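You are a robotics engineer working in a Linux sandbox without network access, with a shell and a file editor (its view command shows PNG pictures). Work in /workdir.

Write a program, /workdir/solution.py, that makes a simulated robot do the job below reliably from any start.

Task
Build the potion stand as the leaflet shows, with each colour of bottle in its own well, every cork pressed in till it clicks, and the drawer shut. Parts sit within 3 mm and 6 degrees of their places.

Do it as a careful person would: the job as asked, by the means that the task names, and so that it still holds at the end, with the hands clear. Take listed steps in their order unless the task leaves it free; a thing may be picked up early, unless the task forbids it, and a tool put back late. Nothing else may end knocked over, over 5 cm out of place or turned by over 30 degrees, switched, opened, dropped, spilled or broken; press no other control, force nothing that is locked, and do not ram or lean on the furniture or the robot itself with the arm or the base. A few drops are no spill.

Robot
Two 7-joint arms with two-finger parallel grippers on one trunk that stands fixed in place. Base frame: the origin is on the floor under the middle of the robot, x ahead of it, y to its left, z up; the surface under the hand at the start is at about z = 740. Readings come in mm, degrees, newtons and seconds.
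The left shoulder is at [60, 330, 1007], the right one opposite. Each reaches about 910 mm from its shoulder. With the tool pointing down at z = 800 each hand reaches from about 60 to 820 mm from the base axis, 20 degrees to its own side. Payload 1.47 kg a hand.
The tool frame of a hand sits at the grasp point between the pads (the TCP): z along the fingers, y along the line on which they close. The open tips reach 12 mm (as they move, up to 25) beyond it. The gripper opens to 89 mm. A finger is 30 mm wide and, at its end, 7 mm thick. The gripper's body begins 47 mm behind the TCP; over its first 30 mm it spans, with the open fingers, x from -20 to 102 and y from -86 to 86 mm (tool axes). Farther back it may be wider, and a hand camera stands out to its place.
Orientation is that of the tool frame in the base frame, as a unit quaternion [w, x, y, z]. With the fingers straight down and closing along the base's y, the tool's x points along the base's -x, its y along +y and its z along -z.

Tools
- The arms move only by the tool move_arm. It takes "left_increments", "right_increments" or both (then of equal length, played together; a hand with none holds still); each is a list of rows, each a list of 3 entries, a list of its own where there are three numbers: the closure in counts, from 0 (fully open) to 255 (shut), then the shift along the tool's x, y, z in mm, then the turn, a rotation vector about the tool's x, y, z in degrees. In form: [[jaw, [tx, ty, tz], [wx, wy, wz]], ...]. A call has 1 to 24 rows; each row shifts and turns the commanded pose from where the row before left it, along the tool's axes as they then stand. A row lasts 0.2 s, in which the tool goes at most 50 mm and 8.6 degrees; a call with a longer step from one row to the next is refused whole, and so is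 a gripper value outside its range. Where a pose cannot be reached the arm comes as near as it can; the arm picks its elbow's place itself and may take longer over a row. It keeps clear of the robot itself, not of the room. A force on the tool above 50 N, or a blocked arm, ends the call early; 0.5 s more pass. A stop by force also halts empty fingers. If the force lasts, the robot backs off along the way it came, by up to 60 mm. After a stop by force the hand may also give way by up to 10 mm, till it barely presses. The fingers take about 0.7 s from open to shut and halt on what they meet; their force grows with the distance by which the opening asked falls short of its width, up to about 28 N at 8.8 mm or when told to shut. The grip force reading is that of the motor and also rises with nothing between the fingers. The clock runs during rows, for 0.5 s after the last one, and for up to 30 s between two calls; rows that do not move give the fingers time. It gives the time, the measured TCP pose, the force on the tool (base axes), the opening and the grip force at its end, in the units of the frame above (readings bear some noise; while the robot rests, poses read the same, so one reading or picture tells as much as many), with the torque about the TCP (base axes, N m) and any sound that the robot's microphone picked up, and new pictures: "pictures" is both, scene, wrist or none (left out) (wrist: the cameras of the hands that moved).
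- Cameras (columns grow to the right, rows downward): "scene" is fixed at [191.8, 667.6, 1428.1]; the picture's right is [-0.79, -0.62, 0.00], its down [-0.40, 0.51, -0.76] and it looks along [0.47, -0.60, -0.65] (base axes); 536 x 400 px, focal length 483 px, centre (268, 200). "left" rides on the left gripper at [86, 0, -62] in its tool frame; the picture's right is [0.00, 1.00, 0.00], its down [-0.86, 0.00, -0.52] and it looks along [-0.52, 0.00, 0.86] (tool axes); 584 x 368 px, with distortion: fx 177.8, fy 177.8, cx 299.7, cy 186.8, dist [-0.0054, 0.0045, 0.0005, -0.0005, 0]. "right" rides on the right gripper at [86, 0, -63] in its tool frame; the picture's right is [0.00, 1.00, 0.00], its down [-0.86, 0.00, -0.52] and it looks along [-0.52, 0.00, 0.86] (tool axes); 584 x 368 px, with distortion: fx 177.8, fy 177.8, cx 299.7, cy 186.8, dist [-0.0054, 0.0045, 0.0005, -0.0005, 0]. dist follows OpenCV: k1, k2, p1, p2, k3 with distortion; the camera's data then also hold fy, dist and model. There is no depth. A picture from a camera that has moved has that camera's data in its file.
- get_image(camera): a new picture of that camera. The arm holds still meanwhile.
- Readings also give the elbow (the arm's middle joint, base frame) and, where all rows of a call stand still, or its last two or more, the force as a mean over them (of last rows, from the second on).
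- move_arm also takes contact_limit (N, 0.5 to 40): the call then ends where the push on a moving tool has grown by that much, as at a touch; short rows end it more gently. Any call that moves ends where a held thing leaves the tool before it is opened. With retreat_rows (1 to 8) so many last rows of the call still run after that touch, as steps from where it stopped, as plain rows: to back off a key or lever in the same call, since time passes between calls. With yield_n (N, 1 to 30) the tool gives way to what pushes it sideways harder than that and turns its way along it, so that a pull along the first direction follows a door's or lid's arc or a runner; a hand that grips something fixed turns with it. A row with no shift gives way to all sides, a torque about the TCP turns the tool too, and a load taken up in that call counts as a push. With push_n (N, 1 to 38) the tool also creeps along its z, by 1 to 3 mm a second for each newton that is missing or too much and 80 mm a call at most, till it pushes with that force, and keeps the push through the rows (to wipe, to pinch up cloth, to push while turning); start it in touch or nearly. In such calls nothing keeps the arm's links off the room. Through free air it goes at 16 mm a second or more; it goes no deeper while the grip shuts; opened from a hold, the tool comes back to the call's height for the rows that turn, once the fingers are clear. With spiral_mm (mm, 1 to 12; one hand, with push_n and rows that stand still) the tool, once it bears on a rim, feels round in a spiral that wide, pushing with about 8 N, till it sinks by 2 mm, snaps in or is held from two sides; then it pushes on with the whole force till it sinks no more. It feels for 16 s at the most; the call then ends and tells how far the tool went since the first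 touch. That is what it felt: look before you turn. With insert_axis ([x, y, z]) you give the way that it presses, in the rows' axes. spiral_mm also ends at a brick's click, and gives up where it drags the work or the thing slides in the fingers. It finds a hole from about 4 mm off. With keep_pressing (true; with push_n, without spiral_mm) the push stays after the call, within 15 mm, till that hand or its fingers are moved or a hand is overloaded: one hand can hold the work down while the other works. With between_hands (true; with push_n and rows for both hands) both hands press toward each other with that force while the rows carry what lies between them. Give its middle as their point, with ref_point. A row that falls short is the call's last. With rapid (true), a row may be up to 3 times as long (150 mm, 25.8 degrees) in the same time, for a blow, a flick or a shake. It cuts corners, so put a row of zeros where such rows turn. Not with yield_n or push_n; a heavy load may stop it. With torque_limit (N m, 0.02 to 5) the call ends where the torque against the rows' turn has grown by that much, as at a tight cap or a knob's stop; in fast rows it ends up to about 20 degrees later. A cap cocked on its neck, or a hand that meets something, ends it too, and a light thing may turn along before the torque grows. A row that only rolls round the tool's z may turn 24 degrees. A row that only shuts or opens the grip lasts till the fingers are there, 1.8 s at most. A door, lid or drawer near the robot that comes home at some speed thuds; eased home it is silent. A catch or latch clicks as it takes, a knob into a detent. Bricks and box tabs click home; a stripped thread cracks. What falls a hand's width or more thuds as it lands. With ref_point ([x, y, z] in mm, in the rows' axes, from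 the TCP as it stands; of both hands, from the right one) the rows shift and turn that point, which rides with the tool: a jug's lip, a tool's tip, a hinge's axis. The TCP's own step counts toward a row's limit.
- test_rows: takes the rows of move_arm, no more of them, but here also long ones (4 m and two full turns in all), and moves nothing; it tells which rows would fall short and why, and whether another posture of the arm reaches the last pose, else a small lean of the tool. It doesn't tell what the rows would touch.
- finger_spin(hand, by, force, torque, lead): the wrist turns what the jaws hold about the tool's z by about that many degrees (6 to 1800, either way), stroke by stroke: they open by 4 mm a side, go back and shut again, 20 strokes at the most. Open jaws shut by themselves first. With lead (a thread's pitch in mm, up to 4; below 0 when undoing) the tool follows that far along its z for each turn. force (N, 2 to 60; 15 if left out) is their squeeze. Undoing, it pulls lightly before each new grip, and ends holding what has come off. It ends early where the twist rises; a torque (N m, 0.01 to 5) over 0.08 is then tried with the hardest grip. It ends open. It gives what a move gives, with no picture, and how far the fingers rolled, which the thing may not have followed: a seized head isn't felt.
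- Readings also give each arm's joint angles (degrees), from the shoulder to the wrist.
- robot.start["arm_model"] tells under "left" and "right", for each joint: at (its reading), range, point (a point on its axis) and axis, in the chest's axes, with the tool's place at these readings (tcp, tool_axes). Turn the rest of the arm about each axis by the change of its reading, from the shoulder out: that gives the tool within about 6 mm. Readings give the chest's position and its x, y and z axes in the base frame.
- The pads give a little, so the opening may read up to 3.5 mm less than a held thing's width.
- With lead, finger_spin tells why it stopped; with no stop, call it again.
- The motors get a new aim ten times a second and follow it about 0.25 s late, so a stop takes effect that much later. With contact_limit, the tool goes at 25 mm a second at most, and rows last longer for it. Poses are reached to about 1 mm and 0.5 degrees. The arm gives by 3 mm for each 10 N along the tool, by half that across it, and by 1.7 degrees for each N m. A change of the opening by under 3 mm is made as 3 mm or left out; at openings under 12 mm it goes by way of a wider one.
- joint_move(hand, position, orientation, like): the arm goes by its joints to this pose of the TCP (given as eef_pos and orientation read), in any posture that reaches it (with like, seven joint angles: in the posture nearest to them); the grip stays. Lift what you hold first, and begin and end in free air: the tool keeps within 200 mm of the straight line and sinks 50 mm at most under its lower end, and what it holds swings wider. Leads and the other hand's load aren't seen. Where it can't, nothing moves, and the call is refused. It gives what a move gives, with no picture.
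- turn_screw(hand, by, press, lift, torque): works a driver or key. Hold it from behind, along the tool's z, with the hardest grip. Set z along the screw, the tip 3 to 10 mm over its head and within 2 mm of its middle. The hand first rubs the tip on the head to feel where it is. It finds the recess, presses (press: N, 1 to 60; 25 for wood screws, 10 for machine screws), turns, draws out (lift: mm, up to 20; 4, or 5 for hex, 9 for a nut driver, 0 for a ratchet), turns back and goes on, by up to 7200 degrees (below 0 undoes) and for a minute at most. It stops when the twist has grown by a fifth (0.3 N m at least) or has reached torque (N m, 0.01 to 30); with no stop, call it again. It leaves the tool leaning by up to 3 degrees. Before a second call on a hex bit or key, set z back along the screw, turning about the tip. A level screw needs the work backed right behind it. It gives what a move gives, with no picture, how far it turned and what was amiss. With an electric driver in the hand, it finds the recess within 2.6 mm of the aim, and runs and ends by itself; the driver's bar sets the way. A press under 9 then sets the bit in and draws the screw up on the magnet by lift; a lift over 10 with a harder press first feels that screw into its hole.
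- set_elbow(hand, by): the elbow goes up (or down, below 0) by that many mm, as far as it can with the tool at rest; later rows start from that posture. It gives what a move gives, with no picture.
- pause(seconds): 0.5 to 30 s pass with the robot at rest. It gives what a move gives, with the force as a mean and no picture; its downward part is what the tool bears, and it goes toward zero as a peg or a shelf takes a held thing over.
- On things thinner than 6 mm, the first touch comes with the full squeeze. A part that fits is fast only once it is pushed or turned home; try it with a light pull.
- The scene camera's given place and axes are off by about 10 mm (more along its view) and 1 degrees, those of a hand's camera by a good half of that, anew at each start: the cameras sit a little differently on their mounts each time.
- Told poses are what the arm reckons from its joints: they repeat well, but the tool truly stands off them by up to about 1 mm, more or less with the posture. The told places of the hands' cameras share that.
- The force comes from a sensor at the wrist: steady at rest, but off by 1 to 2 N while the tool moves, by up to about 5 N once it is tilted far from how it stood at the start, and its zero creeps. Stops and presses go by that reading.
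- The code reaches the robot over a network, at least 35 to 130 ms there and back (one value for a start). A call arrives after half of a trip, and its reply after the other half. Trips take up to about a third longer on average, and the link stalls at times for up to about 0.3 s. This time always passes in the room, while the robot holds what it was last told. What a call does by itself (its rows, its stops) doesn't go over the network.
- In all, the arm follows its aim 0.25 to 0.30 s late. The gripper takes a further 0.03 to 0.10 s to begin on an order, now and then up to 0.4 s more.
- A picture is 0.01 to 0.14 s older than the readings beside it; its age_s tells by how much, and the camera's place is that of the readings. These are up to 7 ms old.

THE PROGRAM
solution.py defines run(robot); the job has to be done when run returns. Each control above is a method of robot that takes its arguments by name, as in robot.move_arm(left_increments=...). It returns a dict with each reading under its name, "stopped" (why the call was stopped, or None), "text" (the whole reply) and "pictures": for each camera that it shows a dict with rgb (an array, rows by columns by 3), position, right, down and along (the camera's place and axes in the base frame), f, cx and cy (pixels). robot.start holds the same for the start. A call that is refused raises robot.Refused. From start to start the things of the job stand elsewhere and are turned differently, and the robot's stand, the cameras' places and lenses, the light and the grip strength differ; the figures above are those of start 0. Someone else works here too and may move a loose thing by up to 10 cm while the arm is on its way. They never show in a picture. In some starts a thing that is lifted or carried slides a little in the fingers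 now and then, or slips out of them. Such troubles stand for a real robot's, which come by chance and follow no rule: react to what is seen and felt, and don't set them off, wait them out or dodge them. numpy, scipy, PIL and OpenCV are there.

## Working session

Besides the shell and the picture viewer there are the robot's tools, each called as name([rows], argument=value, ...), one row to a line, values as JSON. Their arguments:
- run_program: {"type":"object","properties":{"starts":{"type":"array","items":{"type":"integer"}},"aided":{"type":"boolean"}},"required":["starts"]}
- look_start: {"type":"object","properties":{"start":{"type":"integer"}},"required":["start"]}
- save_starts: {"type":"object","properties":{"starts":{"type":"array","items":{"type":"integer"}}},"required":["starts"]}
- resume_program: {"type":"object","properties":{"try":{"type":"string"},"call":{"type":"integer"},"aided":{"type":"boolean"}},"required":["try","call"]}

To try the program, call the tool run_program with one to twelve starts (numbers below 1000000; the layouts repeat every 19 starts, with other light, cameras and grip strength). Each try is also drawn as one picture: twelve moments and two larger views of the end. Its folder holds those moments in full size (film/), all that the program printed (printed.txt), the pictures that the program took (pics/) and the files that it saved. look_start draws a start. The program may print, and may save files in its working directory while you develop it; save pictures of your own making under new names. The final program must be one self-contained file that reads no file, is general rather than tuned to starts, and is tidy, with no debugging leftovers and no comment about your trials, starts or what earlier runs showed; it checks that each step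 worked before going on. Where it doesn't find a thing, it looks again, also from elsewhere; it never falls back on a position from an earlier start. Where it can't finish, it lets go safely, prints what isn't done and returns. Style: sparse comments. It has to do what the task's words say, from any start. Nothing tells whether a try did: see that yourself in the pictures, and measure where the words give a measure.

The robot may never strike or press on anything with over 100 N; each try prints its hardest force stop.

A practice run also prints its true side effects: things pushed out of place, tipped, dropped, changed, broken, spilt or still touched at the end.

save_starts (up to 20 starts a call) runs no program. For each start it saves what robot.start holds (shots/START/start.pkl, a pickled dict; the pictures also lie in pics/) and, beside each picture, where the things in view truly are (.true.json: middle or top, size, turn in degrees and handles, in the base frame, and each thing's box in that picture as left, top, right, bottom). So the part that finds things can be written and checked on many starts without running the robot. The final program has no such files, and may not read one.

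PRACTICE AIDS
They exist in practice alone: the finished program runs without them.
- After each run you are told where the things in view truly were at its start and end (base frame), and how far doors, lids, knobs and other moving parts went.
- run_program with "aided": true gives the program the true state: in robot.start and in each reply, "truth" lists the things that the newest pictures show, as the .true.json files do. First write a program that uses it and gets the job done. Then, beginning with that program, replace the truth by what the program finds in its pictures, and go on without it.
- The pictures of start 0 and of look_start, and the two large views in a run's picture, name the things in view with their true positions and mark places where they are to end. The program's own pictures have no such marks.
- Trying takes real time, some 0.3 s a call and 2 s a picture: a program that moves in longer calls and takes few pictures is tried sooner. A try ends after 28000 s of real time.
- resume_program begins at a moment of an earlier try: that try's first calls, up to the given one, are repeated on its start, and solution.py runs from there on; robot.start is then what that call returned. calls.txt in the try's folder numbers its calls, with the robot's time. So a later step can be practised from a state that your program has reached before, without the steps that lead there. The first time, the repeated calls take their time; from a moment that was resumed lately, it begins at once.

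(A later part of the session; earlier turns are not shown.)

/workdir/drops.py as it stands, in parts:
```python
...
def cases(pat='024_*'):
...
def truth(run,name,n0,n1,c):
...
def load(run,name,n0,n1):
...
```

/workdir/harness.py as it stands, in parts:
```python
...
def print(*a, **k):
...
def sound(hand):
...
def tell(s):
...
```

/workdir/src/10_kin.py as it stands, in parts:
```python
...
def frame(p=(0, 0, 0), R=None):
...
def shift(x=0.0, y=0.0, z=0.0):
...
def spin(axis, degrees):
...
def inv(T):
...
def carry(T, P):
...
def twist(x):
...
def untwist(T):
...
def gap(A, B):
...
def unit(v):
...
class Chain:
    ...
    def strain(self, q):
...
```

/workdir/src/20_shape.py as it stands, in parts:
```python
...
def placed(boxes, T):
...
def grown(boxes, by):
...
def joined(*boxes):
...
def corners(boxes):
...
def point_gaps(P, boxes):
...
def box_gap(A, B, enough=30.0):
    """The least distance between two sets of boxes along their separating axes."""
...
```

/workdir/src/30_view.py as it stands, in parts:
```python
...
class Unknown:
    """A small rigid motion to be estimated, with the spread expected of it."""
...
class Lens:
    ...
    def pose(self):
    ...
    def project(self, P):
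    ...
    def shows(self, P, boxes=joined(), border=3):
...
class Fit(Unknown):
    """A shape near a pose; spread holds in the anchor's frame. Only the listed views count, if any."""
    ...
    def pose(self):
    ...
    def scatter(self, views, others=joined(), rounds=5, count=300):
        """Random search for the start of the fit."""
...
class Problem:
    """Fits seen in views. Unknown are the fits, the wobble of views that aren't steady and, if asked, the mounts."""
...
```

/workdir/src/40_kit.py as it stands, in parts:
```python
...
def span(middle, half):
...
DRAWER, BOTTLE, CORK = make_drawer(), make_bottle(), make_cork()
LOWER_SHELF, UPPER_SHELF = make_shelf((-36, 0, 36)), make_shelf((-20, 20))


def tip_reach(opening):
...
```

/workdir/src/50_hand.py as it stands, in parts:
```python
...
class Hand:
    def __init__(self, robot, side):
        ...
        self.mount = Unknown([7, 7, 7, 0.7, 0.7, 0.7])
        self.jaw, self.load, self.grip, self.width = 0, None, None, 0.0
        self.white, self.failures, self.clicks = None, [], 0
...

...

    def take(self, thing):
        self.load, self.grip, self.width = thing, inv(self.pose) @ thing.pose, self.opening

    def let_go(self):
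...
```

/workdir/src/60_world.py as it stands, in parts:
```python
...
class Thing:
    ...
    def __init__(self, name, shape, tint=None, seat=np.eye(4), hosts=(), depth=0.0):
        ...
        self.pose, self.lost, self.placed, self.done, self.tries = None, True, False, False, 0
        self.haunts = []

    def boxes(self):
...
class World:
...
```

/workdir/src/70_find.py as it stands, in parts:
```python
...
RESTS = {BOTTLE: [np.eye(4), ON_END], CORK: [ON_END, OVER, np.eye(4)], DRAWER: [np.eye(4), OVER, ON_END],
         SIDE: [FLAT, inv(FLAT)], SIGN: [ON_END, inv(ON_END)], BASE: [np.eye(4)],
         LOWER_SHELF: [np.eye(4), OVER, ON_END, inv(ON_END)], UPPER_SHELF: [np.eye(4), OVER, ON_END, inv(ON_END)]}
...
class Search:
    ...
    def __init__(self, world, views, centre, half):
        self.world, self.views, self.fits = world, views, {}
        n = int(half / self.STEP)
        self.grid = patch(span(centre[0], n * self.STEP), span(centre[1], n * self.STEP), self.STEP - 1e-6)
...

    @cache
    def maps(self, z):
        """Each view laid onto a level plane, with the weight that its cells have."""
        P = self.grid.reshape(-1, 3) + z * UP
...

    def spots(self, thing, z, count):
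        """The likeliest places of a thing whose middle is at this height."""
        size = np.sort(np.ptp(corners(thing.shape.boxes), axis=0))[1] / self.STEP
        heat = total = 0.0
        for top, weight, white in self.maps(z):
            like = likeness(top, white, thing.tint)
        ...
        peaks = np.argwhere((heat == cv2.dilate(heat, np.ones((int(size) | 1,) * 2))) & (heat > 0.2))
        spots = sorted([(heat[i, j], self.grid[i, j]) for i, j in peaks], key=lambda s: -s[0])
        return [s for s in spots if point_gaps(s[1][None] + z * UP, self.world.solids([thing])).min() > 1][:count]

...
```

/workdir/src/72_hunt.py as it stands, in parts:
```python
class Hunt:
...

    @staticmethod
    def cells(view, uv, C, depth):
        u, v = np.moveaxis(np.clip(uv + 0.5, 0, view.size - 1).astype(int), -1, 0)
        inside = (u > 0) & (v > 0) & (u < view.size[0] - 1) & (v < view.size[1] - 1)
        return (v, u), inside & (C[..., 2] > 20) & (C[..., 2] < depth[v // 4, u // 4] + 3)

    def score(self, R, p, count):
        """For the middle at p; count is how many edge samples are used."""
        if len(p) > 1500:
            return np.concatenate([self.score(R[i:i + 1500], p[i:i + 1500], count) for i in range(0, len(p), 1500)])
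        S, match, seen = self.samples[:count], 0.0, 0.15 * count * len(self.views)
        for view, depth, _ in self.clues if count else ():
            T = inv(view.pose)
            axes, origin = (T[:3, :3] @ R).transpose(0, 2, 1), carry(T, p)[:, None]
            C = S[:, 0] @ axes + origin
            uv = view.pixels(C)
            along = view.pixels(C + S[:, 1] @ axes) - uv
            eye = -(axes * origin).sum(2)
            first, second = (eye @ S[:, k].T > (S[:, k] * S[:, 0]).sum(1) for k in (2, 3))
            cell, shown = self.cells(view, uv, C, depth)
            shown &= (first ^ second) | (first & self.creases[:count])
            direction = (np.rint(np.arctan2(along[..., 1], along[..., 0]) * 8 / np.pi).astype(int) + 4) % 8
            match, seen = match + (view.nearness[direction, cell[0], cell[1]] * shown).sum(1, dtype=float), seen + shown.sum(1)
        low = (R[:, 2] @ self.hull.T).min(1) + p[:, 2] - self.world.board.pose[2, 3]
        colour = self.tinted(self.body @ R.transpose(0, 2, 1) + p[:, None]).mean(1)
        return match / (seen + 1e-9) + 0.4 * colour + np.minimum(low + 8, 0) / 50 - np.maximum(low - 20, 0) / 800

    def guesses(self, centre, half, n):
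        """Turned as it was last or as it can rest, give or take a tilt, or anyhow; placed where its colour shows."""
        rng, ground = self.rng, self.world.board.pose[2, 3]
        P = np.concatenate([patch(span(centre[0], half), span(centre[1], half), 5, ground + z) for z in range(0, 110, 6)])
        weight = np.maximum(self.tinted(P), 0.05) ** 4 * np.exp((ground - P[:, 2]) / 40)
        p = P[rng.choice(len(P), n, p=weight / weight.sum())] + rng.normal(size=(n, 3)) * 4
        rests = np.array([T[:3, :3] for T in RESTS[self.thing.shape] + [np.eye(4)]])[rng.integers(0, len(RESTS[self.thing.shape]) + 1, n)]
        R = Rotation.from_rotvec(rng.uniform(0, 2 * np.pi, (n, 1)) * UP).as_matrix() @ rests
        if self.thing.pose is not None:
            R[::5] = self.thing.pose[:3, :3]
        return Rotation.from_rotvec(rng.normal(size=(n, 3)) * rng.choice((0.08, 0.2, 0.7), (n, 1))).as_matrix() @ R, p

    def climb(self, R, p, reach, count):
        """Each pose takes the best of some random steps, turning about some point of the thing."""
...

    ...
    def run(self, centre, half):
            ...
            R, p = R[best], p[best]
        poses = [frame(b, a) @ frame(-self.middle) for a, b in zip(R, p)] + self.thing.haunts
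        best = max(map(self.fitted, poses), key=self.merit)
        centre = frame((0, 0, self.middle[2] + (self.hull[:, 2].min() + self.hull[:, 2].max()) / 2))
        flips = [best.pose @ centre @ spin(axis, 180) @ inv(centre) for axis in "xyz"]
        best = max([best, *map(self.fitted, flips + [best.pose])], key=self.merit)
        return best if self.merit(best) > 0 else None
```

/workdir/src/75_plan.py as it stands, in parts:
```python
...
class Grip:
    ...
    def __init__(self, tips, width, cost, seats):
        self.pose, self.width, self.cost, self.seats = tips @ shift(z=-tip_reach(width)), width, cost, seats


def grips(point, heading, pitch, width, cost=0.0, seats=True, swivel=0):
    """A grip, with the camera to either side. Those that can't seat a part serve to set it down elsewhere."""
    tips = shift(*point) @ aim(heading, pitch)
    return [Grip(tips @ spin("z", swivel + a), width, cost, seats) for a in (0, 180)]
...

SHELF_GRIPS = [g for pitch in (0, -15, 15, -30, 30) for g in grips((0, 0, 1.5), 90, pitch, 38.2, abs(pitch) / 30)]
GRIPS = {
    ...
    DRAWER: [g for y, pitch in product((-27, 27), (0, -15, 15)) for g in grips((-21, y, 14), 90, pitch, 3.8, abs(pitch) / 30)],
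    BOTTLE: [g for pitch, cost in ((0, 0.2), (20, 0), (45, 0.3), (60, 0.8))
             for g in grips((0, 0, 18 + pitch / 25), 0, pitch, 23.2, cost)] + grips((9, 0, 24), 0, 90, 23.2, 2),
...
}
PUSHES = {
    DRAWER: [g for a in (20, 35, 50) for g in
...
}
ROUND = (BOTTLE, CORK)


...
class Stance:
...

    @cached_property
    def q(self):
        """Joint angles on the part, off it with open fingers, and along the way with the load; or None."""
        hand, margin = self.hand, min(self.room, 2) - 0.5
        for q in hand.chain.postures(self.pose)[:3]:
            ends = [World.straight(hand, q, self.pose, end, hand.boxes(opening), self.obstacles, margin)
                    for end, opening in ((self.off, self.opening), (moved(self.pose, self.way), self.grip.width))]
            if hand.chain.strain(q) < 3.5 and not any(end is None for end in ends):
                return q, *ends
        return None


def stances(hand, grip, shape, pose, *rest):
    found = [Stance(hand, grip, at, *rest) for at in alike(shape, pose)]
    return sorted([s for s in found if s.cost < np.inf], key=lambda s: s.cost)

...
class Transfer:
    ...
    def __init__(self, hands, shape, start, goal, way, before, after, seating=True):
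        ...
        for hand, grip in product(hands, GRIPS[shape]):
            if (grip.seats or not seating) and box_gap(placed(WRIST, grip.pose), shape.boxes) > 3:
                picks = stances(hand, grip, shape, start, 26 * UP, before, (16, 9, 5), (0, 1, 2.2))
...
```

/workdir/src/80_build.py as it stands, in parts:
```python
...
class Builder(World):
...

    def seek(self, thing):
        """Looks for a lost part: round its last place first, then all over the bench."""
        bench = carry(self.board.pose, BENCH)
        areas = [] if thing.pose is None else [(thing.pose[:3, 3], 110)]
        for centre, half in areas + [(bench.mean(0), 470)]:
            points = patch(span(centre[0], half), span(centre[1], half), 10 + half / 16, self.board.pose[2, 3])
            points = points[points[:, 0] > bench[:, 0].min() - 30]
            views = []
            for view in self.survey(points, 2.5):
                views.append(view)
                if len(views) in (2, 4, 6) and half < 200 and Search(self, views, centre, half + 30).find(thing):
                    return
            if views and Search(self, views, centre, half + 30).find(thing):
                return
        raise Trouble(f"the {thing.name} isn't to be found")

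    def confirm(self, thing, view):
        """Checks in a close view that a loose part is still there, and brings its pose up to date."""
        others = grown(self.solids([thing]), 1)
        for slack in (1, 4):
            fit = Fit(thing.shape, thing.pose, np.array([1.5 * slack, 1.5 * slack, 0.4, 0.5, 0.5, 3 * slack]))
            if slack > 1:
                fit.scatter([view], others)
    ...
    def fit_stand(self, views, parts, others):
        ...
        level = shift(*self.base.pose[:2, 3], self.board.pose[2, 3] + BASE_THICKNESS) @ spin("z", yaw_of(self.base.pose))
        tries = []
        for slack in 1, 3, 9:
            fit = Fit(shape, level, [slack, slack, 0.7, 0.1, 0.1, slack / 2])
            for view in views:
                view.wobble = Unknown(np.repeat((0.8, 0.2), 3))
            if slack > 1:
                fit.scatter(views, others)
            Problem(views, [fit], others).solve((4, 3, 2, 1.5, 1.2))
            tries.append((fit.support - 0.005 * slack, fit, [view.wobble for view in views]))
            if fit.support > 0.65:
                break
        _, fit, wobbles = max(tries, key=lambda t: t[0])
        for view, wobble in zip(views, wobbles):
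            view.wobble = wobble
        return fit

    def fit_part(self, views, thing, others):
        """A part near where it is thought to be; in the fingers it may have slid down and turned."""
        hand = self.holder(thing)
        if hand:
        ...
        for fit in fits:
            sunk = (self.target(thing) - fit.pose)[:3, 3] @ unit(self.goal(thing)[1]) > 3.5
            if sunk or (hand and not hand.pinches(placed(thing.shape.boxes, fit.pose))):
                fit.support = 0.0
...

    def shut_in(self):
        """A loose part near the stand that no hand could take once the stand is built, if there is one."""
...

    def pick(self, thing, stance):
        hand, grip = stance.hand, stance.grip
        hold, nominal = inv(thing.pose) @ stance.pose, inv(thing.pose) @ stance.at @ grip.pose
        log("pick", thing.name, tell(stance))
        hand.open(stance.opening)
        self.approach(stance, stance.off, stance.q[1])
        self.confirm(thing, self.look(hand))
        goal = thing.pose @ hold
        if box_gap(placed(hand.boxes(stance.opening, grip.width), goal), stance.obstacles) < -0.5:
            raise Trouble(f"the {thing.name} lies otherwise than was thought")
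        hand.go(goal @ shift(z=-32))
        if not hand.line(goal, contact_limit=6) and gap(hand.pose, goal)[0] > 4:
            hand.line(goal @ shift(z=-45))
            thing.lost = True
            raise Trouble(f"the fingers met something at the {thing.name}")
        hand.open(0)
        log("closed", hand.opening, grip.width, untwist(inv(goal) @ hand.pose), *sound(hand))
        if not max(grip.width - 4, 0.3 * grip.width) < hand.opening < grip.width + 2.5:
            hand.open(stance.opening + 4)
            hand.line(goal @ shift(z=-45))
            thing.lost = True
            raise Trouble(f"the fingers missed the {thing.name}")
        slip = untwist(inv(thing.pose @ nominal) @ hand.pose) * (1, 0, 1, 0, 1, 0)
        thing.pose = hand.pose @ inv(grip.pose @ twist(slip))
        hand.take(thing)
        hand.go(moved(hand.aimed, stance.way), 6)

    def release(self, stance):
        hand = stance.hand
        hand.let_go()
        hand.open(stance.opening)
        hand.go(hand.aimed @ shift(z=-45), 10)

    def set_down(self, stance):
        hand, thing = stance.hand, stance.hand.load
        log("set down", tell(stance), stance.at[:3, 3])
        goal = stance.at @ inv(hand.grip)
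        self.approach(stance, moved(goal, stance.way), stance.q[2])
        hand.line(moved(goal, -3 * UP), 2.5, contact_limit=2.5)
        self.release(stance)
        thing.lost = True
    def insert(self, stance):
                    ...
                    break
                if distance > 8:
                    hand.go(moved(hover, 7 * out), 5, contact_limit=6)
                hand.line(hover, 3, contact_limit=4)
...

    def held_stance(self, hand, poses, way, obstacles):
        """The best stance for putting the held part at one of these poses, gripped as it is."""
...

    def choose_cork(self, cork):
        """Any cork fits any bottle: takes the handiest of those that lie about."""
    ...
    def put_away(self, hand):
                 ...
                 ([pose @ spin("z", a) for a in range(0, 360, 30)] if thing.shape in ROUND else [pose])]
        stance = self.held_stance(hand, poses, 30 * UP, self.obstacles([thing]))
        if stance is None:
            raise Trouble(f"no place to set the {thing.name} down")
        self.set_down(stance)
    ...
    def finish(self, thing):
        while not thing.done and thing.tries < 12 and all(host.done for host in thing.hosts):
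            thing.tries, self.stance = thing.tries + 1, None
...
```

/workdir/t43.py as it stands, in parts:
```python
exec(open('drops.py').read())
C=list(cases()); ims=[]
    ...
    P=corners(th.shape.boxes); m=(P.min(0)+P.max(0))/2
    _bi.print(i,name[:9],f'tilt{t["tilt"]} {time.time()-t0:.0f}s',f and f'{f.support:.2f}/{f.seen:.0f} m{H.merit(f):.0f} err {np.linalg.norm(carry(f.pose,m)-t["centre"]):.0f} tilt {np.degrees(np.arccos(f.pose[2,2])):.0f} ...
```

```bash
cd /workdir && python - <<'E'
def sub(f,a,b):
    s=open(f).read(); assert s.count(a)==1,(f,a,s.count(a)); open(f,'w').write(s.replace(a,b))
def cut(f,a,b,new):
    s=open(f).read(); i=s.index(a); j=s.index(b,i) if b else len(s); open(f,'w').write(s[:i]+new+s[j:])
sub('src/60_world.py','        self.haunts = []\n','')
f='src/72_hunt.py'
sub(f,'''        poses = [frame(b, a) @ frame(-self.middle) for a, b in zip(R, p)] + self.thing.haunts
        best = max(map(self.fitted, poses), key=self.merit)
''','''        best = max([self.fitted(frame(b, a) @ frame(-self.middle)) for a, b in zip(R, p)], key=self.merit)
''')
sub(f,'''        best = max([best, *map(self.fitted, flips + [best.pose])], key=self.merit)
        return best if self.merit(best) > 0 else None
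''','''        best = max([best, *map(self.fitted, flips + [best.pose])], key=self.merit)
        log("hunt", best.pose[:3, 3], best.pose[:3, 2], best.support, best.seen, self.merit(best))
        return best if best.support > 0.57 and self.merit(best) > 0.4 * np.ptp(self.hull, axis=0).max() else None
''')
sub(f,'''        rests = np.array([T[:3, :3] for T in RESTS[self.thing.shape] + [np.eye(4)]])[rng.integers(0, len(RESTS[self.thing.shape]) + 1, n)]
''','''        rests = rng.choice(RESTS[self.thing.shape] + [np.eye(4)], n)[:, :3, :3]
''')
f='src/70_find.py'
sub(f,'''        self.world, self.views, self.fits = world, views, {}
''','''        self.world, self.views, self.fits = world, views, {}
''')
cut(f,'    @cache\n    def maps','    def spots','''    @cached_property
    def maps(self):
        """Each view laid onto a plane just over the mat, with the weight that its cells have."""
        P = self.grid.reshape(-1, 3) + (self.world.board.pose[2, 3] + 4.5) * UP
        out = []
        for view in self.views:
            weight = np.clip((460 - np.linalg.norm(P - view.pose[:3, 3], axis=1)) / 250, 0, 1) ** 2
            near = np.nonzero(weight)[0]
            weight[near] *= view.shows(P[near], grown(self.world.solids(), 1.5))
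            uv = np.float32(view.project(P)).reshape(*self.grid.shape[:2], 2)
            top = cv2.remap(view.image, uv, None, cv2.INTER_LINEAR, borderMode=cv2.BORDER_REPLICATE)
            out.append((top, np.float32(weight).reshape(top.shape[:2]), view.white))
        return out

''')
sub(f,'''    def spots(self, thing, z, count):
        """The likeliest places of a thing whose middle is at this height."""''','''    def spots(self, thing):
        """The likeliest places of a thing on the bench, by its colour."""''')
sub(f,'self.maps(z):','self.maps:')
cut(f,'        spots = sorted([(heat','XXXX' and None,'''        spots = [(heat[i, j], self.grid[i, j] + self.world.height(self.grid[i, j]) * UP) for i, j in peaks]
        others = self.world.solids([thing])
        return sorted([s for s in spots if point_gaps(s[1][None] + 4.5 * UP, others).min() > 1], key=lambda s: -s[0])[:12]

    def nearest(self, p, others):
        views = [v for v in self.views if v.shows(p[None] + 10 * UP, others, 8)[0]]
        return sorted(views, key=lambda v: np.linalg.norm(v.pose[:3, 3] - p))

    def fit(self, thing, p):
        """The best fit of a bottle or cork that rests near a point."""
        others = grown(self.world.solids([thing]), 1)
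        views, size = self.nearest(p, others)[:4], np.ptp(corners(thing.shape.boxes), axis=0).max()
        seeds = [frame(p) @ spin("z", a) @ rest for rest in resting(thing)
                 for a in range(0, 360, 360 if abs(rest[2, 2]) > 0.9 else 20)]
        fits = [Fit(thing.shape, seed, [3, 3, 2, 4, 4, 10], views=views)
                for _, seed in sweep(views, thing.shape, seeds, 2 + size / 3, 1.5 + size / 80, others)[:5]]
        for fit in fits:
            Problem(views, [fit], others, steady=True).solve()
        return max(fits, key=lambda f: f.support, default=None)

    def on_bench(self, thing):
        best, merit = None, 0.0
        for heat, p in self.spots(thing):
            if heat > merit:
                key = thing.shape, *p
                if key not in self.fits:
                    self.fits[key] = self.fit(thing, p)
                fit = self.fits[key]
                if (fit and fit.support > 0.48 and fit.seen > 30 and heat * fit.support > merit
                        and box_gap(placed(thing.shape.boxes, fit.pose), self.world.solids([thing])) > -2.5):
                    best, merit = fit, heat * fit.support
        return best

    def anywhere(self, thing):
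        places = [] if thing.pose is None else [thing.pose[:3, 3] * (1, 1, 0) + self.world.board.pose[2, 3] * UP]
        for _, p in self.spots(thing):
            if len(places) < 4 and all(np.linalg.norm(p - other) > 90 for other in places):
                places.append(p)
        for p in places:
            views = self.nearest(p, joined())[:5]
            fit = Hunt(self.world, views, thing).run(p, 120) if len(views) > 1 else None
            if fit:
                return fit
        return None

    def find(self, thing, perched=False):
        """Gives a thing its pose if it is there; says whether it was."""
        fit = self.on_bench(thing) if thing.shape in ROUND and not perched else self.anywhere(thing)
        if fit:
            thing.pose, thing.lost = fit.pose, False
            log("found", thing.name, fit.pose[:3, 3], fit.pose[:3, 2], fit.support)
        return fit is not None
''')
sub(f,'''SIGN: [ON_END, inv(ON_END)], BASE: [np.eye(4)],''','''SIGN: [ON_END, inv(ON_END)],''')
sub('src/75_plan.py','ROUND = (BOTTLE, CORK)\n','')
sub('src/40_kit.py','make_shelf((-20, 20))\n','make_shelf((-20, 20))\nROUND = (BOTTLE, CORK)\n')

f='src/75_plan.py'
cut(f,'SHELF_GRIPS = ','    BOTTLE: [g for pitch, cost','''def side_on(point, depth, heading, width, swivel, cost=0.0):
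    """Grips from two opposite faces, the tips going to some depth past a point; for parts that have fallen over."""
    return [g for a in (heading, heading + 180)
            for g in grips(carry(frame(point) @ spin("z", a), (depth, 0, 0)), a, 90, width, cost, False, swivel)]


SHELF_GRIPS = ([g for z, pitch in product((-4.5, 1.5), (0, -15, 15, -30, 30))
                for g in grips((0, 0, z), 90, pitch, 38.2, abs(pitch) / 30 + 0.4 * (z > 0))]
               + [g for y in (-45, 45) for g in side_on((0, y, 5.3), 5, 0, 9.4, 90)]
               + [g for z, pitch in ((1, 0), (9.5, 180)) for g in grips((0, 45, z), 90, pitch, 38.2, seats=False)])
GRIPS = {
    SIDE: grips((6, 0, 54.5), 0, 25, 5.7) + grips((10, 0, 52), 0, 40, 5.7, 0.5) + grips((12, 0, 52), 0, 55, 5.7, 1)
    + grips((42.5, 0, 128), 0, 0, 5.7, 1, seats=False) + grips((25, 0, 30), 180, 90, 5.7, 1, seats=False)
    + side_on((22, 0, 54), 3.3, 90, 55.5, 0) + side_on((-30, 0, 19.15), 3.3, 90, 53.3, 90, 0.5)
    + side_on((42.5, 0, 108), 3.3, 90, 14.6, 0, 0.5) + side_on((42.5, 0, 138), 3.3, 90, 14.6, 0, 1),
    LOWER_SHELF: SHELF_GRIPS,
    UPPER_SHELF: SHELF_GRIPS,
    SIGN: [g for y, pitch in product((0, -20, 20), range(-60, 61, 12))
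           for g in grips((0, y, 16), 90, pitch, 3, abs(pitch) / 50 + abs(y) / 40)]
    + [g for y, pitch in ((-40, 24), (40, -24)) for g in grips((0, y, 14), 90, pitch, 3, 1.5)]
    + side_on((0, 0, 20.1), 2.1, 0, 40.2, 90) + [g for y in (-69, 69) for g in side_on((0, y, 13), 2.1, 0, 26, 90)],
    DRAWER: [g for y, pitch in product((-27, 27), (0, -15, 15)) for g in grips((-21, y, 14), 90, pitch, 3.8, abs(pitch) / 30)]
    + [g for y in (-36, 36) for g in side_on((0, y, 15.85), 0, 0, 31.7, 90) + grips((0, y, 16), 90, 180, 45.8, seats=False)
       + grips((0, y, 14), 90, 0, 45.8, 0.5, seats=False) + grips((21, y, 14), 90, 0, 3.8, 1, seats=False)],
''')
sub(f,'''        self.pose, self.width, self.cost, self.seats = tips @ shift(z=-tip_reach(width)), width, cost, seats
''','''        self.pose, self.width, self.cost, self.seats = tips @ shift(z=-tip_reach(width)), width, cost, seats

    def swept(self, hand, spare):
        """The room that a hand takes in coming and going, in the part's frame."""
        return joined(*[placed(hand.boxes(self.width + spare, self.width), self.pose @ shift(z=-d)) for d in (0, 45)])
''')
sub(f,'''PUSHES = {''','''GRIPS = {shape: [g for g in found if box_gap(placed(WRIST, g.pose), shape.boxes) > 3] for shape, found in GRIPS.items()}
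PUSHES = {''')
sub(f,'''            if (grip.seats or not seating) and box_gap(placed(WRIST, grip.pose), shape.boxes) > 3:''','''            if grip.seats or not seating:''')
open(f,'a').write('''

def meeting(giver, hold, taker, grip, ground, obstacles):
    """The easiest stances of two hands on the same part in free air between the arms, or None."""
    turns, middle = Rotation.random(400, 0).as_matrix(), (hold.pose + grip.pose)[:3, 3] / 2
    places = [giver.chain.points[0] * (1, 0, 0) + (x, 0, ground + z) for x in (290, 380) for z in (200, 290)]
    poses = np.array([frame(p - R @ middle, R) for p in places for R in turns])
    awkward = poses[:, 2, 3] / 3
    for hand, g in (giver, hold), (taker, grip):
        wrist, shoulder = (poses @ g.pose @ shift(z=-279))[:, :3, 3], hand.chain.points[0]
        awkward = awkward + np.abs(np.linalg.norm(wrist - shoulder, axis=1) - 430)
        awkward += 2 * np.maximum(0, 120 - wrist[:, 1] * np.sign(shoulder[1])) + 2 * np.maximum(0, ground + 260 - wrist[:, 2])

    def pairs():
        for at in poses[np.argsort(awkward)[:80]]:
            give, take = (Stance(hand, g, at, np.zeros(3), obstacles, [spare]) for hand, g, spare in ((giver, hold, 9), (taker, grip, 12)))
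            if (give.cost + take.cost < np.inf and give.q is not None and take.q is not None
                    and World.clearance(taker, np.array(take.q), taker.boxes(take.opening), giver.solid(give.q[0])) > 4
                    and World.clearance(giver, give.q[0], placed(giver.load.shape.boxes, giver.grip), obstacles) > 20):
                yield give, take

    return min(islice(pairs(), 4), key=lambda pair: sum(s.cost + s.hand.chain.strain(s.q).max() for s in pair), default=None)
''')

f='src/50_hand.py'
sub(f,'''    def take(self, thing):
        self.load, self.grip, self.width = thing, inv(self.pose) @ thing.pose, self.opening
''','''    def take(self, thing, seats):
        self.load, self.grip, self.width, self.seats = thing, inv(self.pose) @ thing.pose, self.opening, seats
''')
sub(f,'self.grip, self.width = 0, None, None, 0.0','self.grip, self.width, self.seats = 0, None, None, 0.0, True')

f='src/80_build.py'
cut(f,'    def seek(self','    def confirm','''    def seek(self, thing):
        """Looks for a lost part: round its last place first, then all over the bench."""
        bench, searches = carry(self.board.pose, BENCH), []
        areas = [] if thing.pose is None else [(thing.pose[:3, 3], 110)]
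        for centre, half in areas + [(bench.mean(0), 470)]:
            points = patch(span(centre[0], half), span(centre[1], half), 10 + half / 16, self.board.pose[2, 3])
            stages, views = (2, 4, 6) if thing.shape in ROUND else (4,), []
            for view in self.survey(points[points[:, 0] > bench[:, 0].min() - 30], 3.5 if half < 200 else 2.5):
                views.append(view)
                if len(views) in stages and half < 200 and Search(self, views, centre, half + 30).find(thing):
                    return
            searches += [Search(self, views, centre, half + 30)] * bool(views)
            if views and searches[-1].find(thing):
                return
        if not (searches and searches[0].find(thing, perched=True)):
            thing.pose, thing.tries = None, thing.tries + 5
            raise Trouble(f"the {thing.name} isn't to be found")

''')
sub(f,'''        for slack in (1, 4):
            fit = Fit(thing.shape, thing.pose, np.array([1.5 * slack, 1.5 * slack, 0.4, 0.5, 0.5, 3 * slack]))
''','''        tilt = 0.5 if max(rest[2, :3] @ thing.pose[2, :3] for rest in RESTS[thing.shape] + [np.eye(4)]) > 0.9995 else 2
        for slack in (1, 4):
            fit = Fit(thing.shape, thing.pose, [1.5 * slack, 1.5 * slack, 0.4, tilt, tilt, 3 * slack])
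''') if 0 else None
cut(f,'        tries = []\n        for slack in 1, 3, 9:','        _, fit, wobbles','''        tries = []

        def starts():
            yield from ((level, slack) for slack in (1, 3, 9))
            if max(t[0] for t in tries) < 0.5:
                seeds = sweep(views, shape, [level @ spin("z", a) for a in range(-40, 41, 4)], 110, 4, others, 120)
                yield from ((seed, 4) for _, seed in seeds[:3])

        for start, slack in starts():
            fit = Fit(shape, start, [slack, slack, 0.7, 0.1, 0.1, slack / 2])
            for view in views:
                view.wobble = Unknown(np.repeat((0.8, 0.2), 3))
            if slack > 1:
                fit.scatter(views, others)
            Problem(views, [fit], others).solve((4, 3, 2, 1.5, 1.2))
            tries.append((fit.support - 0.005 * slack - 0.1 * (start is not level), fit, [view.wobble for view in views]))
            if fit.support > 0.65:
                break
''')
sub(f,'''            sunk = (self.target(thing) - fit.pose)[:3, 3] @ unit(self.goal(thing)[1]) > 3.5
''','''            short = (self.target(thing) - fit.pose)[:3, 3]
            sunk = np.linalg.norm(short) < 40 and short @ unit(self.goal(thing)[1]) > 3.5
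''')
cut(f,'    def pick(self','    def release','''    def pick(self, thing, stance):
        hand, believed = stance.hand, thing.pose
        log("pick", thing.name, tell(stance))
        hand.open(stance.opening)
        self.approach(stance, stance.off, stance.q[1])
        self.confirm(thing, self.look(hand))
        self.grasp(thing, stance, thing.pose @ inv(believed), stance.obstacles)
        hand.go(moved(hand.aimed, stance.way), 6)

    def grasp(self, thing, stance, correction, obstacles):
        hand, grip, goal = stance.hand, stance.grip, correction @ stance.pose
        if box_gap(placed(hand.boxes(stance.opening, grip.width), goal), obstacles) < -0.5:
            raise Trouble(f"the {thing.name} lies otherwise than was thought")
        hand.go(goal @ shift(z=-32))
        if not hand.line(goal, contact_limit=6) and gap(hand.pose, goal)[0] > 4:
            hand.line(goal @ shift(z=-45))
            thing.lost = not self.holder(thing)
            raise Trouble(f"the fingers met something at the {thing.name}")
        hand.open(0)
        log("closed", hand.opening, grip.width, untwist(inv(goal) @ hand.pose), hand.force, *sound(hand))
        if not max(grip.width - 4, 0.3 * grip.width) < hand.opening < grip.width + 2.5:
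            hand.open(stance.opening + 4)
            hand.line(goal @ shift(z=-45))
            thing.lost = not self.holder(thing)
            raise Trouble(f"the fingers missed the {thing.name}")
        slip = untwist(inv(correction @ stance.at @ grip.pose) @ hand.pose) * (1, 0, 1, 0, 1, 0)
        thing.pose = hand.pose @ inv(grip.pose @ twist(slip))
        hand.take(thing, grip.seats)

    def hand_over(self, giver):
        """Passes the held part to the other hand; says whether there was a way."""
        thing, taker, hold = giver.load, self.other(giver), self.held_grip(giver)
        pairs = (meeting(giver, hold, taker, grip, self.board.pose[2, 3], self.obstacles([thing]))
                 for _, grip in self.takers(giver, hold, thing)[:5])
        give, take = next((pair for pair in pairs if pair), (None, None))
        if give is None:
            return False
        log("hand over", tell(give), tell(take), take.grip.seats)
        self.approach(give, give.pose, give.q[0])
        self.stance = take
        taker.open(take.opening)
        self.travel(taker, take.off, take.q[1], may_park=False)
        fit = self.fit_part([self.look(h) for h in self.hands], thing, self.solids([thing]))
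        log("held", fit.support, untwist(inv(thing.pose) @ fit.pose))
        if fit.support > 0.42:
            thing.pose, giver.grip = fit.pose, inv(giver.pose) @ fit.pose
        self.grasp(thing, take, thing.pose @ inv(take.at), giver.solid())
        self.release(give)
        return True

''')
sub(f,'''    def shut_in(self):''','''    def takers(self, giver, hold, thing):
        """The grips by which the other hand can take a part out of this hold, each with its cost of seating it."""
        taker, (goal, way), options = self.other(giver), self.goal(thing), []
        for grip, twin in product(GRIPS[thing.shape], alike(thing.shape, np.eye(4))):
            turned = Grip(twin @ grip.pose @ shift(z=tip_reach(grip.width)), grip.width, grip.cost, grip.seats)
            if box_gap(turned.swept(taker, 12), hold.swept(giver, 9)) > 5:
                puts = stances(taker, grip, thing.shape, goal, way, self.around_seat(thing), (9, 4)) if grip.seats else []
                options.append((min(best_stance(puts, 1)[0], 12 + grip.cost + 3 * grip.seats), turned))
        return sorted(options, key=lambda o: o[0])

    def relay(self, thing):
        """The best way to pick a part up for handing it over, or None. The tips may touch what it lies on."""
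        obstacles = placed(self.obstacles([thing]), shift(z=-1.6))
        options = [s for hand, grip in product(self.hands, GRIPS[thing.shape])
                   for s in stances(hand, grip, thing.shape, thing.pose, 26 * UP, obstacles, (12, 8, 5), (0, 1, 2.2))]
        able = islice((s for s in sorted(options, key=lambda s: s.cost) if s.q is not None), 10)
        costs = [(2 * s.cost + s.hand.chain.strain(s.q).max() / 2 + cost, s)
                 for s in able for cost, _ in self.takers(s.hand, s.grip, thing)[:1]]
        return min(costs, key=lambda c: c[0], default=(0, None))[1]

    def shut_in(self):''')
cut(f,'    def held_stance','    def choose_cork','''    @staticmethod
    def held_grip(hand):
        return Grip(inv(hand.grip) @ shift(z=tip_reach(hand.width)), hand.width, 0, hand.seats)

    def held_stance(self, hand, poses, way, obstacles):
        """The best stance for putting the held part at one of these poses, gripped as it is."""
        options = [Stance(hand, self.held_grip(hand), at, way, obstacles, (9, 4)) for at in poses]
        return best_stance(sorted([s for s in options if s.cost < np.inf], key=lambda s: s.cost))[1]

    def carry_on(self, hand):
        """Seats the held part; if this grip won't do for that, hands it over or sets it down."""
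        thing = hand.load
        goal, way = self.goal(thing)
        put = self.held_stance(hand, alike(thing.shape, goal), way, self.around_seat(thing))
        if put and hand.seats:
            self.seat(thing, put)
        elif thing.shape in ROUND or not self.hand_over(hand):
            self.seat(thing, put) if put else self.put_away(hand)

    def fetch(self, thing):
        """Picks a loose part up, or first moves what hinders that."""
        hindering = self.in_the_way(thing) + (list(self.shut_in()) if thing.shape not in ROUND else [])
        if any(self.move_aside(t) for t in hindering):
            return
        plan = self.plan(thing)
        if plan.pick:
            self.pick(thing, plan.pick)
            self.seat(thing, plan.put)
            return
        if (thing.shape in ROUND or (thing is self.drawer and thing.pose[2, 2] > 0.95)) and self.move_aside(thing):
            return
        stance = None if thing.shape in ROUND else self.relay(thing)
        near = [t for t in self.loose() if t is not thing and box_gap(t.boxes(), thing.boxes(), 61) < 60]
        if stance:
            self.pick(thing, stance)
        elif not any(self.move_aside(t) for t in sorted(near, key=lambda t: box_gap(t.boxes(), thing.boxes(), 61))[:2]):
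            thing.lost, thing.tries = True, thing.tries + 3
            raise Trouble(f"no grip for the {thing.name}")

    def advance(self, thing):
        """Takes a part one stage nearer to its seat."""
        holder = next((h for h in self.hands if h.load), None)
        if holder:
            return self.carry_on(holder) if holder.load is thing else self.put_away(holder)
        if thing.placed:
            return self.settle(thing)
        if thing.shape is CORK:
            self.choose_cork(thing)
        missing = [t for t in self.parts if t.lost and t.pose is not None] or [thing] * thing.lost
        return self.seek(missing[0]) if missing else self.fetch(thing)

''')
sub(f,'''        stance = self.held_stance(hand, poses, 30 * UP, self.obstacles([thing]))
        if stance is None:
''','''        drop = thing.pose[:3, 3] - corners(thing.boxes()).min(0)[2] * UP
        as_held = [frame(T[:3, 3] * (1, 1, 0) + (self.height(T[:3, 3]) + drop[2] + 0.5) * UP, thing.pose[:3, :3]) for T in poses]
        stance = (self.held_stance(hand, poses, 30 * UP, self.obstacles([thing]))
                  or self.held_stance(hand, as_held, 30 * UP, self.obstacles([thing])))
        if stance is None:
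''')
sub(f,'thing.tries < 12','thing.tries < 16')
sub(f,'''                if distance > 8:
''','''                if distance > 45:
                    raise Trouble("the stand has been moved")
                if distance > 8:
''')
E
./mk.sh && cat > t45.py <<'E'
exec(open('drops.py').read())
C=list(cases())
for i in map(int,sys.argv[1:]):
    run,name,n0,n1,c=C[i]; t=truth(*C[i])
    b,th,V=load(run,name,n0,n1); t0=time.time()
    import pickle,os
    cf=f'/tmp/case{i}.pkl'
    if not os.path.exists(cf):
        with contextlib.redirect_stdout(io.StringIO()): Search(b,V[:4],c,140).find(th)
        pickle.dump((th.pose,th.lost),open(cf,'wb'))
    th.pose,th.lost=pickle.load(open(cf,'rb'))
    for o in b.parts[:b.parts.index(th)]: o.pose,o.lost,o.placed=b.base.pose@o.seat,False,True
    t0=time.time(); p=b.plan(th); msg='direct '+tell(p.pick) if p.pick else ''
    if not p.pick:
        s=b.relay(th); msg='no relay'
        if s:
            h=s.hand; msg='pick '+tell(s)+f' w{s.grip.width}'; h.pose,h.q,h.opening=s.pose,s.q[0],s.grip.width; th.pose=s.at; h.take(th,s.grip.seats)
            for k in range(3):
                hold=b.held_grip(h); o=b.other(h); T=b.takers(h,hold,th)
                pr=next((m for m in (meeting(h,hold,o,g,b.board.pose[2,3],b.obstacles([th])) for _,g in T[:5]) if m),None)
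                if not pr: msg+=' | no meeting'; break
                g,tk=pr; msg+=f' | {T[0][0]:.1f} give {tell(g)[:14]} take {tell(tk)[:14]} w{tk.grip.width} z{tk.at[2,3]:.0f}'
                h.let_go(); h=o; h.pose,h.q,h.opening=tk.pose,tk.q[0],tk.grip.width; th.pose=tk.at; h.take(th,tk.grip.seats)
                if h.seats and b.held_stance(h,alike(th.shape,b.goal(th)[0]),b.goal(th)[1],b.around_seat(th)): msg+=' SEAT'; break
    _bi.print(i,name[:9],f'tilt{t["tilt"]} {time.time()-t0:.0f}s',msg,flush=True)
E
export OMP_NUM_THREADS=1 OPENBLAS_NUM_THREADS=1; (timeout 570 python t45.py 1 2 4 6 10 12 20 > o1.txt 2>&1 &  timeout 570 python t45.py 21 24 26 27 28 31 33 37 > o2.txt 2>&1; wait); cat o1.txt o2.txt
```

```text
1 sign tilt90 1s no relay
2 three-wel tilt4 2s pick l tilt5 az-75 cam-0.1 room2.5 +12 w38.2 | 12.0 give l tilt21 az-11 take r tilt73 az108 w9.4 z929 | 1.1 give r tilt33 az119 take l tilt78 az-13 w38.2 z947 SEAT
4 right sid tilt86 1s pick r tilt4 az-93 cam0.1 room3.1 +12 w14.6 | 12.0 give r tilt103 az10 take l tilt77 az-80 w55.5 z1030 | 12.5 give l tilt77 az-80 take r tilt103 az10 w14.6 z1030 | 12.0 give r tilt103 az10 take l tilt77 az-80 w55.5 z1030
6 sign tilt90 1s no relay
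10 right sid tilt8 0s direct r tilt17 az2 cam-0.3 room8.0 +16
12 sign tilt64 0s no relay
20 two-well  tilt7 2s pick r tilt7 az91 cam0.1 room4.0 +12 w38.2 | 12.0 give r tilt59 az119 take l tilt82 az-14 w9.4 z938 | 1.9 give l tilt82 az-14 take r tilt74 az121 w38.2 z922 SEAT
21 left side tilt82 1s pick l tilt8 az-104 cam0.1 room8.0 +12 w14.6 | 12.0 give l tilt87 az-83 take r tilt93 az97  w55.5 z952 | 12.5 give r tilt93 az97  take l tilt87 az-83 w14.6 z952 | 12.0 give l tilt87 az-83 take r tilt93 az97  w55.5 z952
24 sign tilt103 2s pick r tilt12 az-8 cam0.1 room4.8 +12 w26 | 1.8 give r tilt73 az108 take l tilt17 az-74 w3 z912 SEAT
26 left side tilt8 0s direct r tilt33 az-1 cam-0.5 room8.0 +16
27 right sid tilt43 0s direct r tilt18 az-169 cam0.3 room8.0 +16
28 drawer tilt32 0s direct l tilt32 az37 cam0.0 room2.5 +16
31 two-well  tilt15 3s pick r tilt80 az-14 cam-0.2 room1.2 +8 w9.4 | 1.6 give r tilt33 az119 take l tilt78 az-13 w38.2 z947 SEAT
33 right sid tilt59 1s pick r tilt38 az14 cam0.5 room8.0 +12 w55.5 | 12.5 give r tilt97 az78  take l tilt83 az-10 w14.6 z1084 | 12.0 give l tilt83 az-10 take r tilt97 az78  w55.5 z1084 | 12.5 give r tilt97 az78  take l tilt83 az-10 w14.6 z1084
37 left side tilt100 1s pick l tilt10 az-90 cam-0.2 room6.2 +12 w14.6 | 12.0 give l tilt83 az-10 take r tilt97 az78  w55.5 z1083 | 12.5 give r tilt97 az78  take l tilt83 az-10 w14.6 z1083 | 12.0 give l tilt83 az-10 take r tilt97 az78  w55.5 z1083
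```

```bash
cd /workdir && cat > t46.py <<'E'
exec(open('drops.py').read())
C=list(cases()); b,th,V=load(*C[4][:4]); h=b.left
G=[g for g in GRIPS[SIDE] if not g.seats and g.width>6][::1]
cand=[((x,0,z),p) for (x,z),p in [((6,54.5),25),((10,52),40),((12,52),55),((12,52),70),((-24,18),45),((-20,18),60),((-15,20),70),((-15,20),85),((0,40),55),((0,40),70)]]
_bi.print([ (g.width,carry(g.pose,(0,0,tip_reach(g.width))).round().tolist()) for g in G[::4]])
for pt,p in cand:
    for g in grips(pt,0,p,5.7):
        _bi.print(pt,p,'self',round(box_gap(placed(WRIST,g.pose),SIDE.boxes)),[round(box_gap(g.swept(h,12),k.swept(h,9))) for k in G])
E
python t46.py; cat > t47.py <<'E'
exec(open('drops.py').read())
C=list(cases())
for i in (1,6,12):
    b,th,V=load(*C[i][:4]); th.pose,_=pickle.load(open(f'/tmp/case{i}.pkl','rb'))
    _bi.print(i,untwist(inv(b.board.pose)@th.pose).round(1))
    for g in GRIPS[SIGN]:
        if not g.seats and (th.pose@g.pose)[2,2]<0:
            B=placed(b.left.boxes(g.width+5,g.width),moved(th.pose@g.pose,3.8*UP))
            _bi.print('  ',g.pose[:3,3].round(),[(t.name[:7],round(box_gap(B,t.boxes()),1)) for t in b.things if not t.lost and t is not th and box_gap(B,t.boxes())<1], round(corners(B)[:,2].min()-b.board.pose[2,3],1))
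E
python t47.py
```

```text
[(55.5, [22.0, 3.0, 54.0]), (53.3, [-30.0, 3.0, 19.0]), (14.6, [42.0, 3.0, 108.0]), (14.6, [42.0, 3.0, 138.0])]
(6, 0, 54.5) 25 self 20 [-11, -11, -11, -11, -5, -5, -5, -5, -8, -8, -8, -8, -8, -8, -8, -8]
(6, 0, 54.5) 25 self -4 [-11, -11, -11, -11, -5, -5, -5, -5, -8, -8, -8, -8, -8, -8, -8, -8]
(10, 0, 52) 40 self 30 [-14, -14, -14, -14, -8, -8, -8, -8, -8, -8, -8, -8, -2, -2, -2, -2]
(10, 0, 52) 40 self 13 [-14, -14, -14, -14, -8, -8, -8, -8, -8, -8, -8, -8, -2, -2, -2, -2]
(12, 0, 52) 55 self 30 [-19, -19, -19, -19, -9, -9, -9, -9, 0, 0, 0, 0, 4, 4, 4, 4]
(12, 0, 52) 55 self 30 [-19, -19, -19, -19, -9, -9, -9, -9, 0, 0, 0, 0, 4, 4, 4, 4]
(12, 0, 52) 70 self 15 [-21, -21, -21, -21, -16, -16, -16, -16, 13, 13, 13, 13, 20, 20, 20, 20]
(12, 0, 52) 70 self 15 [-21, -21, -21, -21, -16, -16, -16, -16, 13, 13, 13, 13, 20, 20, 20, 20]
(-24, 0, 18) 45 self 30 [-8, -8, -8, -8, -11, -11, -11, -11, 25, 25, 25, 25, 30, 30, 30, 30]
(-24, 0, 18) 45 self 30 [-8, -8, -8, -8, -11, -11, -11, -11, 19, 19, 19, 19, 15, 15, 15, 15]
(-20, 0, 18) 60 self 30 [-4, -4, -4, -4, -4, -4, -4, -4, 30, 30, 30, 30, 30, 30, 30, 30]
(-20, 0, 18) 60 self 30 [-4, -4, -4, -4, -4, -4, -4, -4, 30, 30, 30, 30, 30, 30, 30, 30]
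(-15, 0, 20) 70 self 29 [-1, -1, -1, -1, -1, -1, -1, -1, 30, 30, 30, 30, 30, 30, 30, 30]
(-15, 0, 20) 70 self 29 [-1, -1, -1, -1, -1, -1, -1, -1, 30, 30, 30, 30, 30, 30, 30, 30]
(-15, 0, 20) 85 self 30 [3, 3, 3, 3, 4, 4, 4, 4, 30, 30, 30, 30, 30, 30, 30, 30]
(-15, 0, 20) 85 self 30 [3, 3, 3, 3, 4, 4, 4, 4, 30, 30, 30, 30, 30, 30, 30, 30]
(0, 0, 40) 55 self 29 [-19, -19, -19, -19, -19, -19, -19, -19, 12, 12, 12, 12, 20, 20, 20, 20]
(0, 0, 40) 55 self 29 [-19, -19, -19, -19, -19, -19, -19, -19, 12, 12, 12, 12, 15, 15, 15, 15]
(0, 0, 40) 70 self 22 [-19, -19, -19, -19, -20, -20, -20, -20, 20, 20, 20, 20, 30, 30, 30, 30]
(0, 0, 40) 70 self 22 [-19, -19, -19, -19, -20, -20, -20, -20, 20, 20, 20, 20, 30, 30, 30, 30]
1 [  61.6 -220.     2.9    3.6  -89.6    4.2]
   [22. -0. 20.] [('board', 0.3)] 4.2
   [22. -0. 20.] [('board', 0.3), ('right s', -13.6)] 4.2
   [ 23. -69.  13.] [('board', -5.0)] 4.6
   [ 23. -69.  13.] [('board', -5.0)] 4.6
   [23. 69. 13.] [('board', -9.1), ('right s', -26.3)] 3.8
   [23. 69. 13.] [('board', -9.1), ('right s', -26.3)] 3.8
6 [  71.8 -223.4    0.8   -0.6  -85.9   -0.7]
   [22. -0. 20.] [('board', -8.2)] 1.7
   [22. -0. 20.] [('board', -8.2), ('right s', -16.6)] 1.7
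   [ 23. -69.  13.] [('board', -8.3)] 1.6
   [ 23. -69.  13.] [('board', -8.3)] 1.6
   [23. 69. 13.] [('board', -5.7), ('right s', -24.6)] 1.8
   [23. 69. 13.] [('board', -5.7), ('right s', -24.6)] 1.8
12 [  46.  -225.8    1.4    0.1   62.    -0.3]
   [-22.   0.  20.] [('right s', -8.6)] -1.2
   [-22.   0.  20.] [] -1.2
   [-23. -69.  13.] [] -1.2
   [-23. -69.  13.] [] -1.2
   [-23.  69.  13.] [('board', -2.8), ('right s', -13.4)] -1.3
   [-23.  69.  13.] [('board', -2.8), ('right s', -13.4)] -1.3
```

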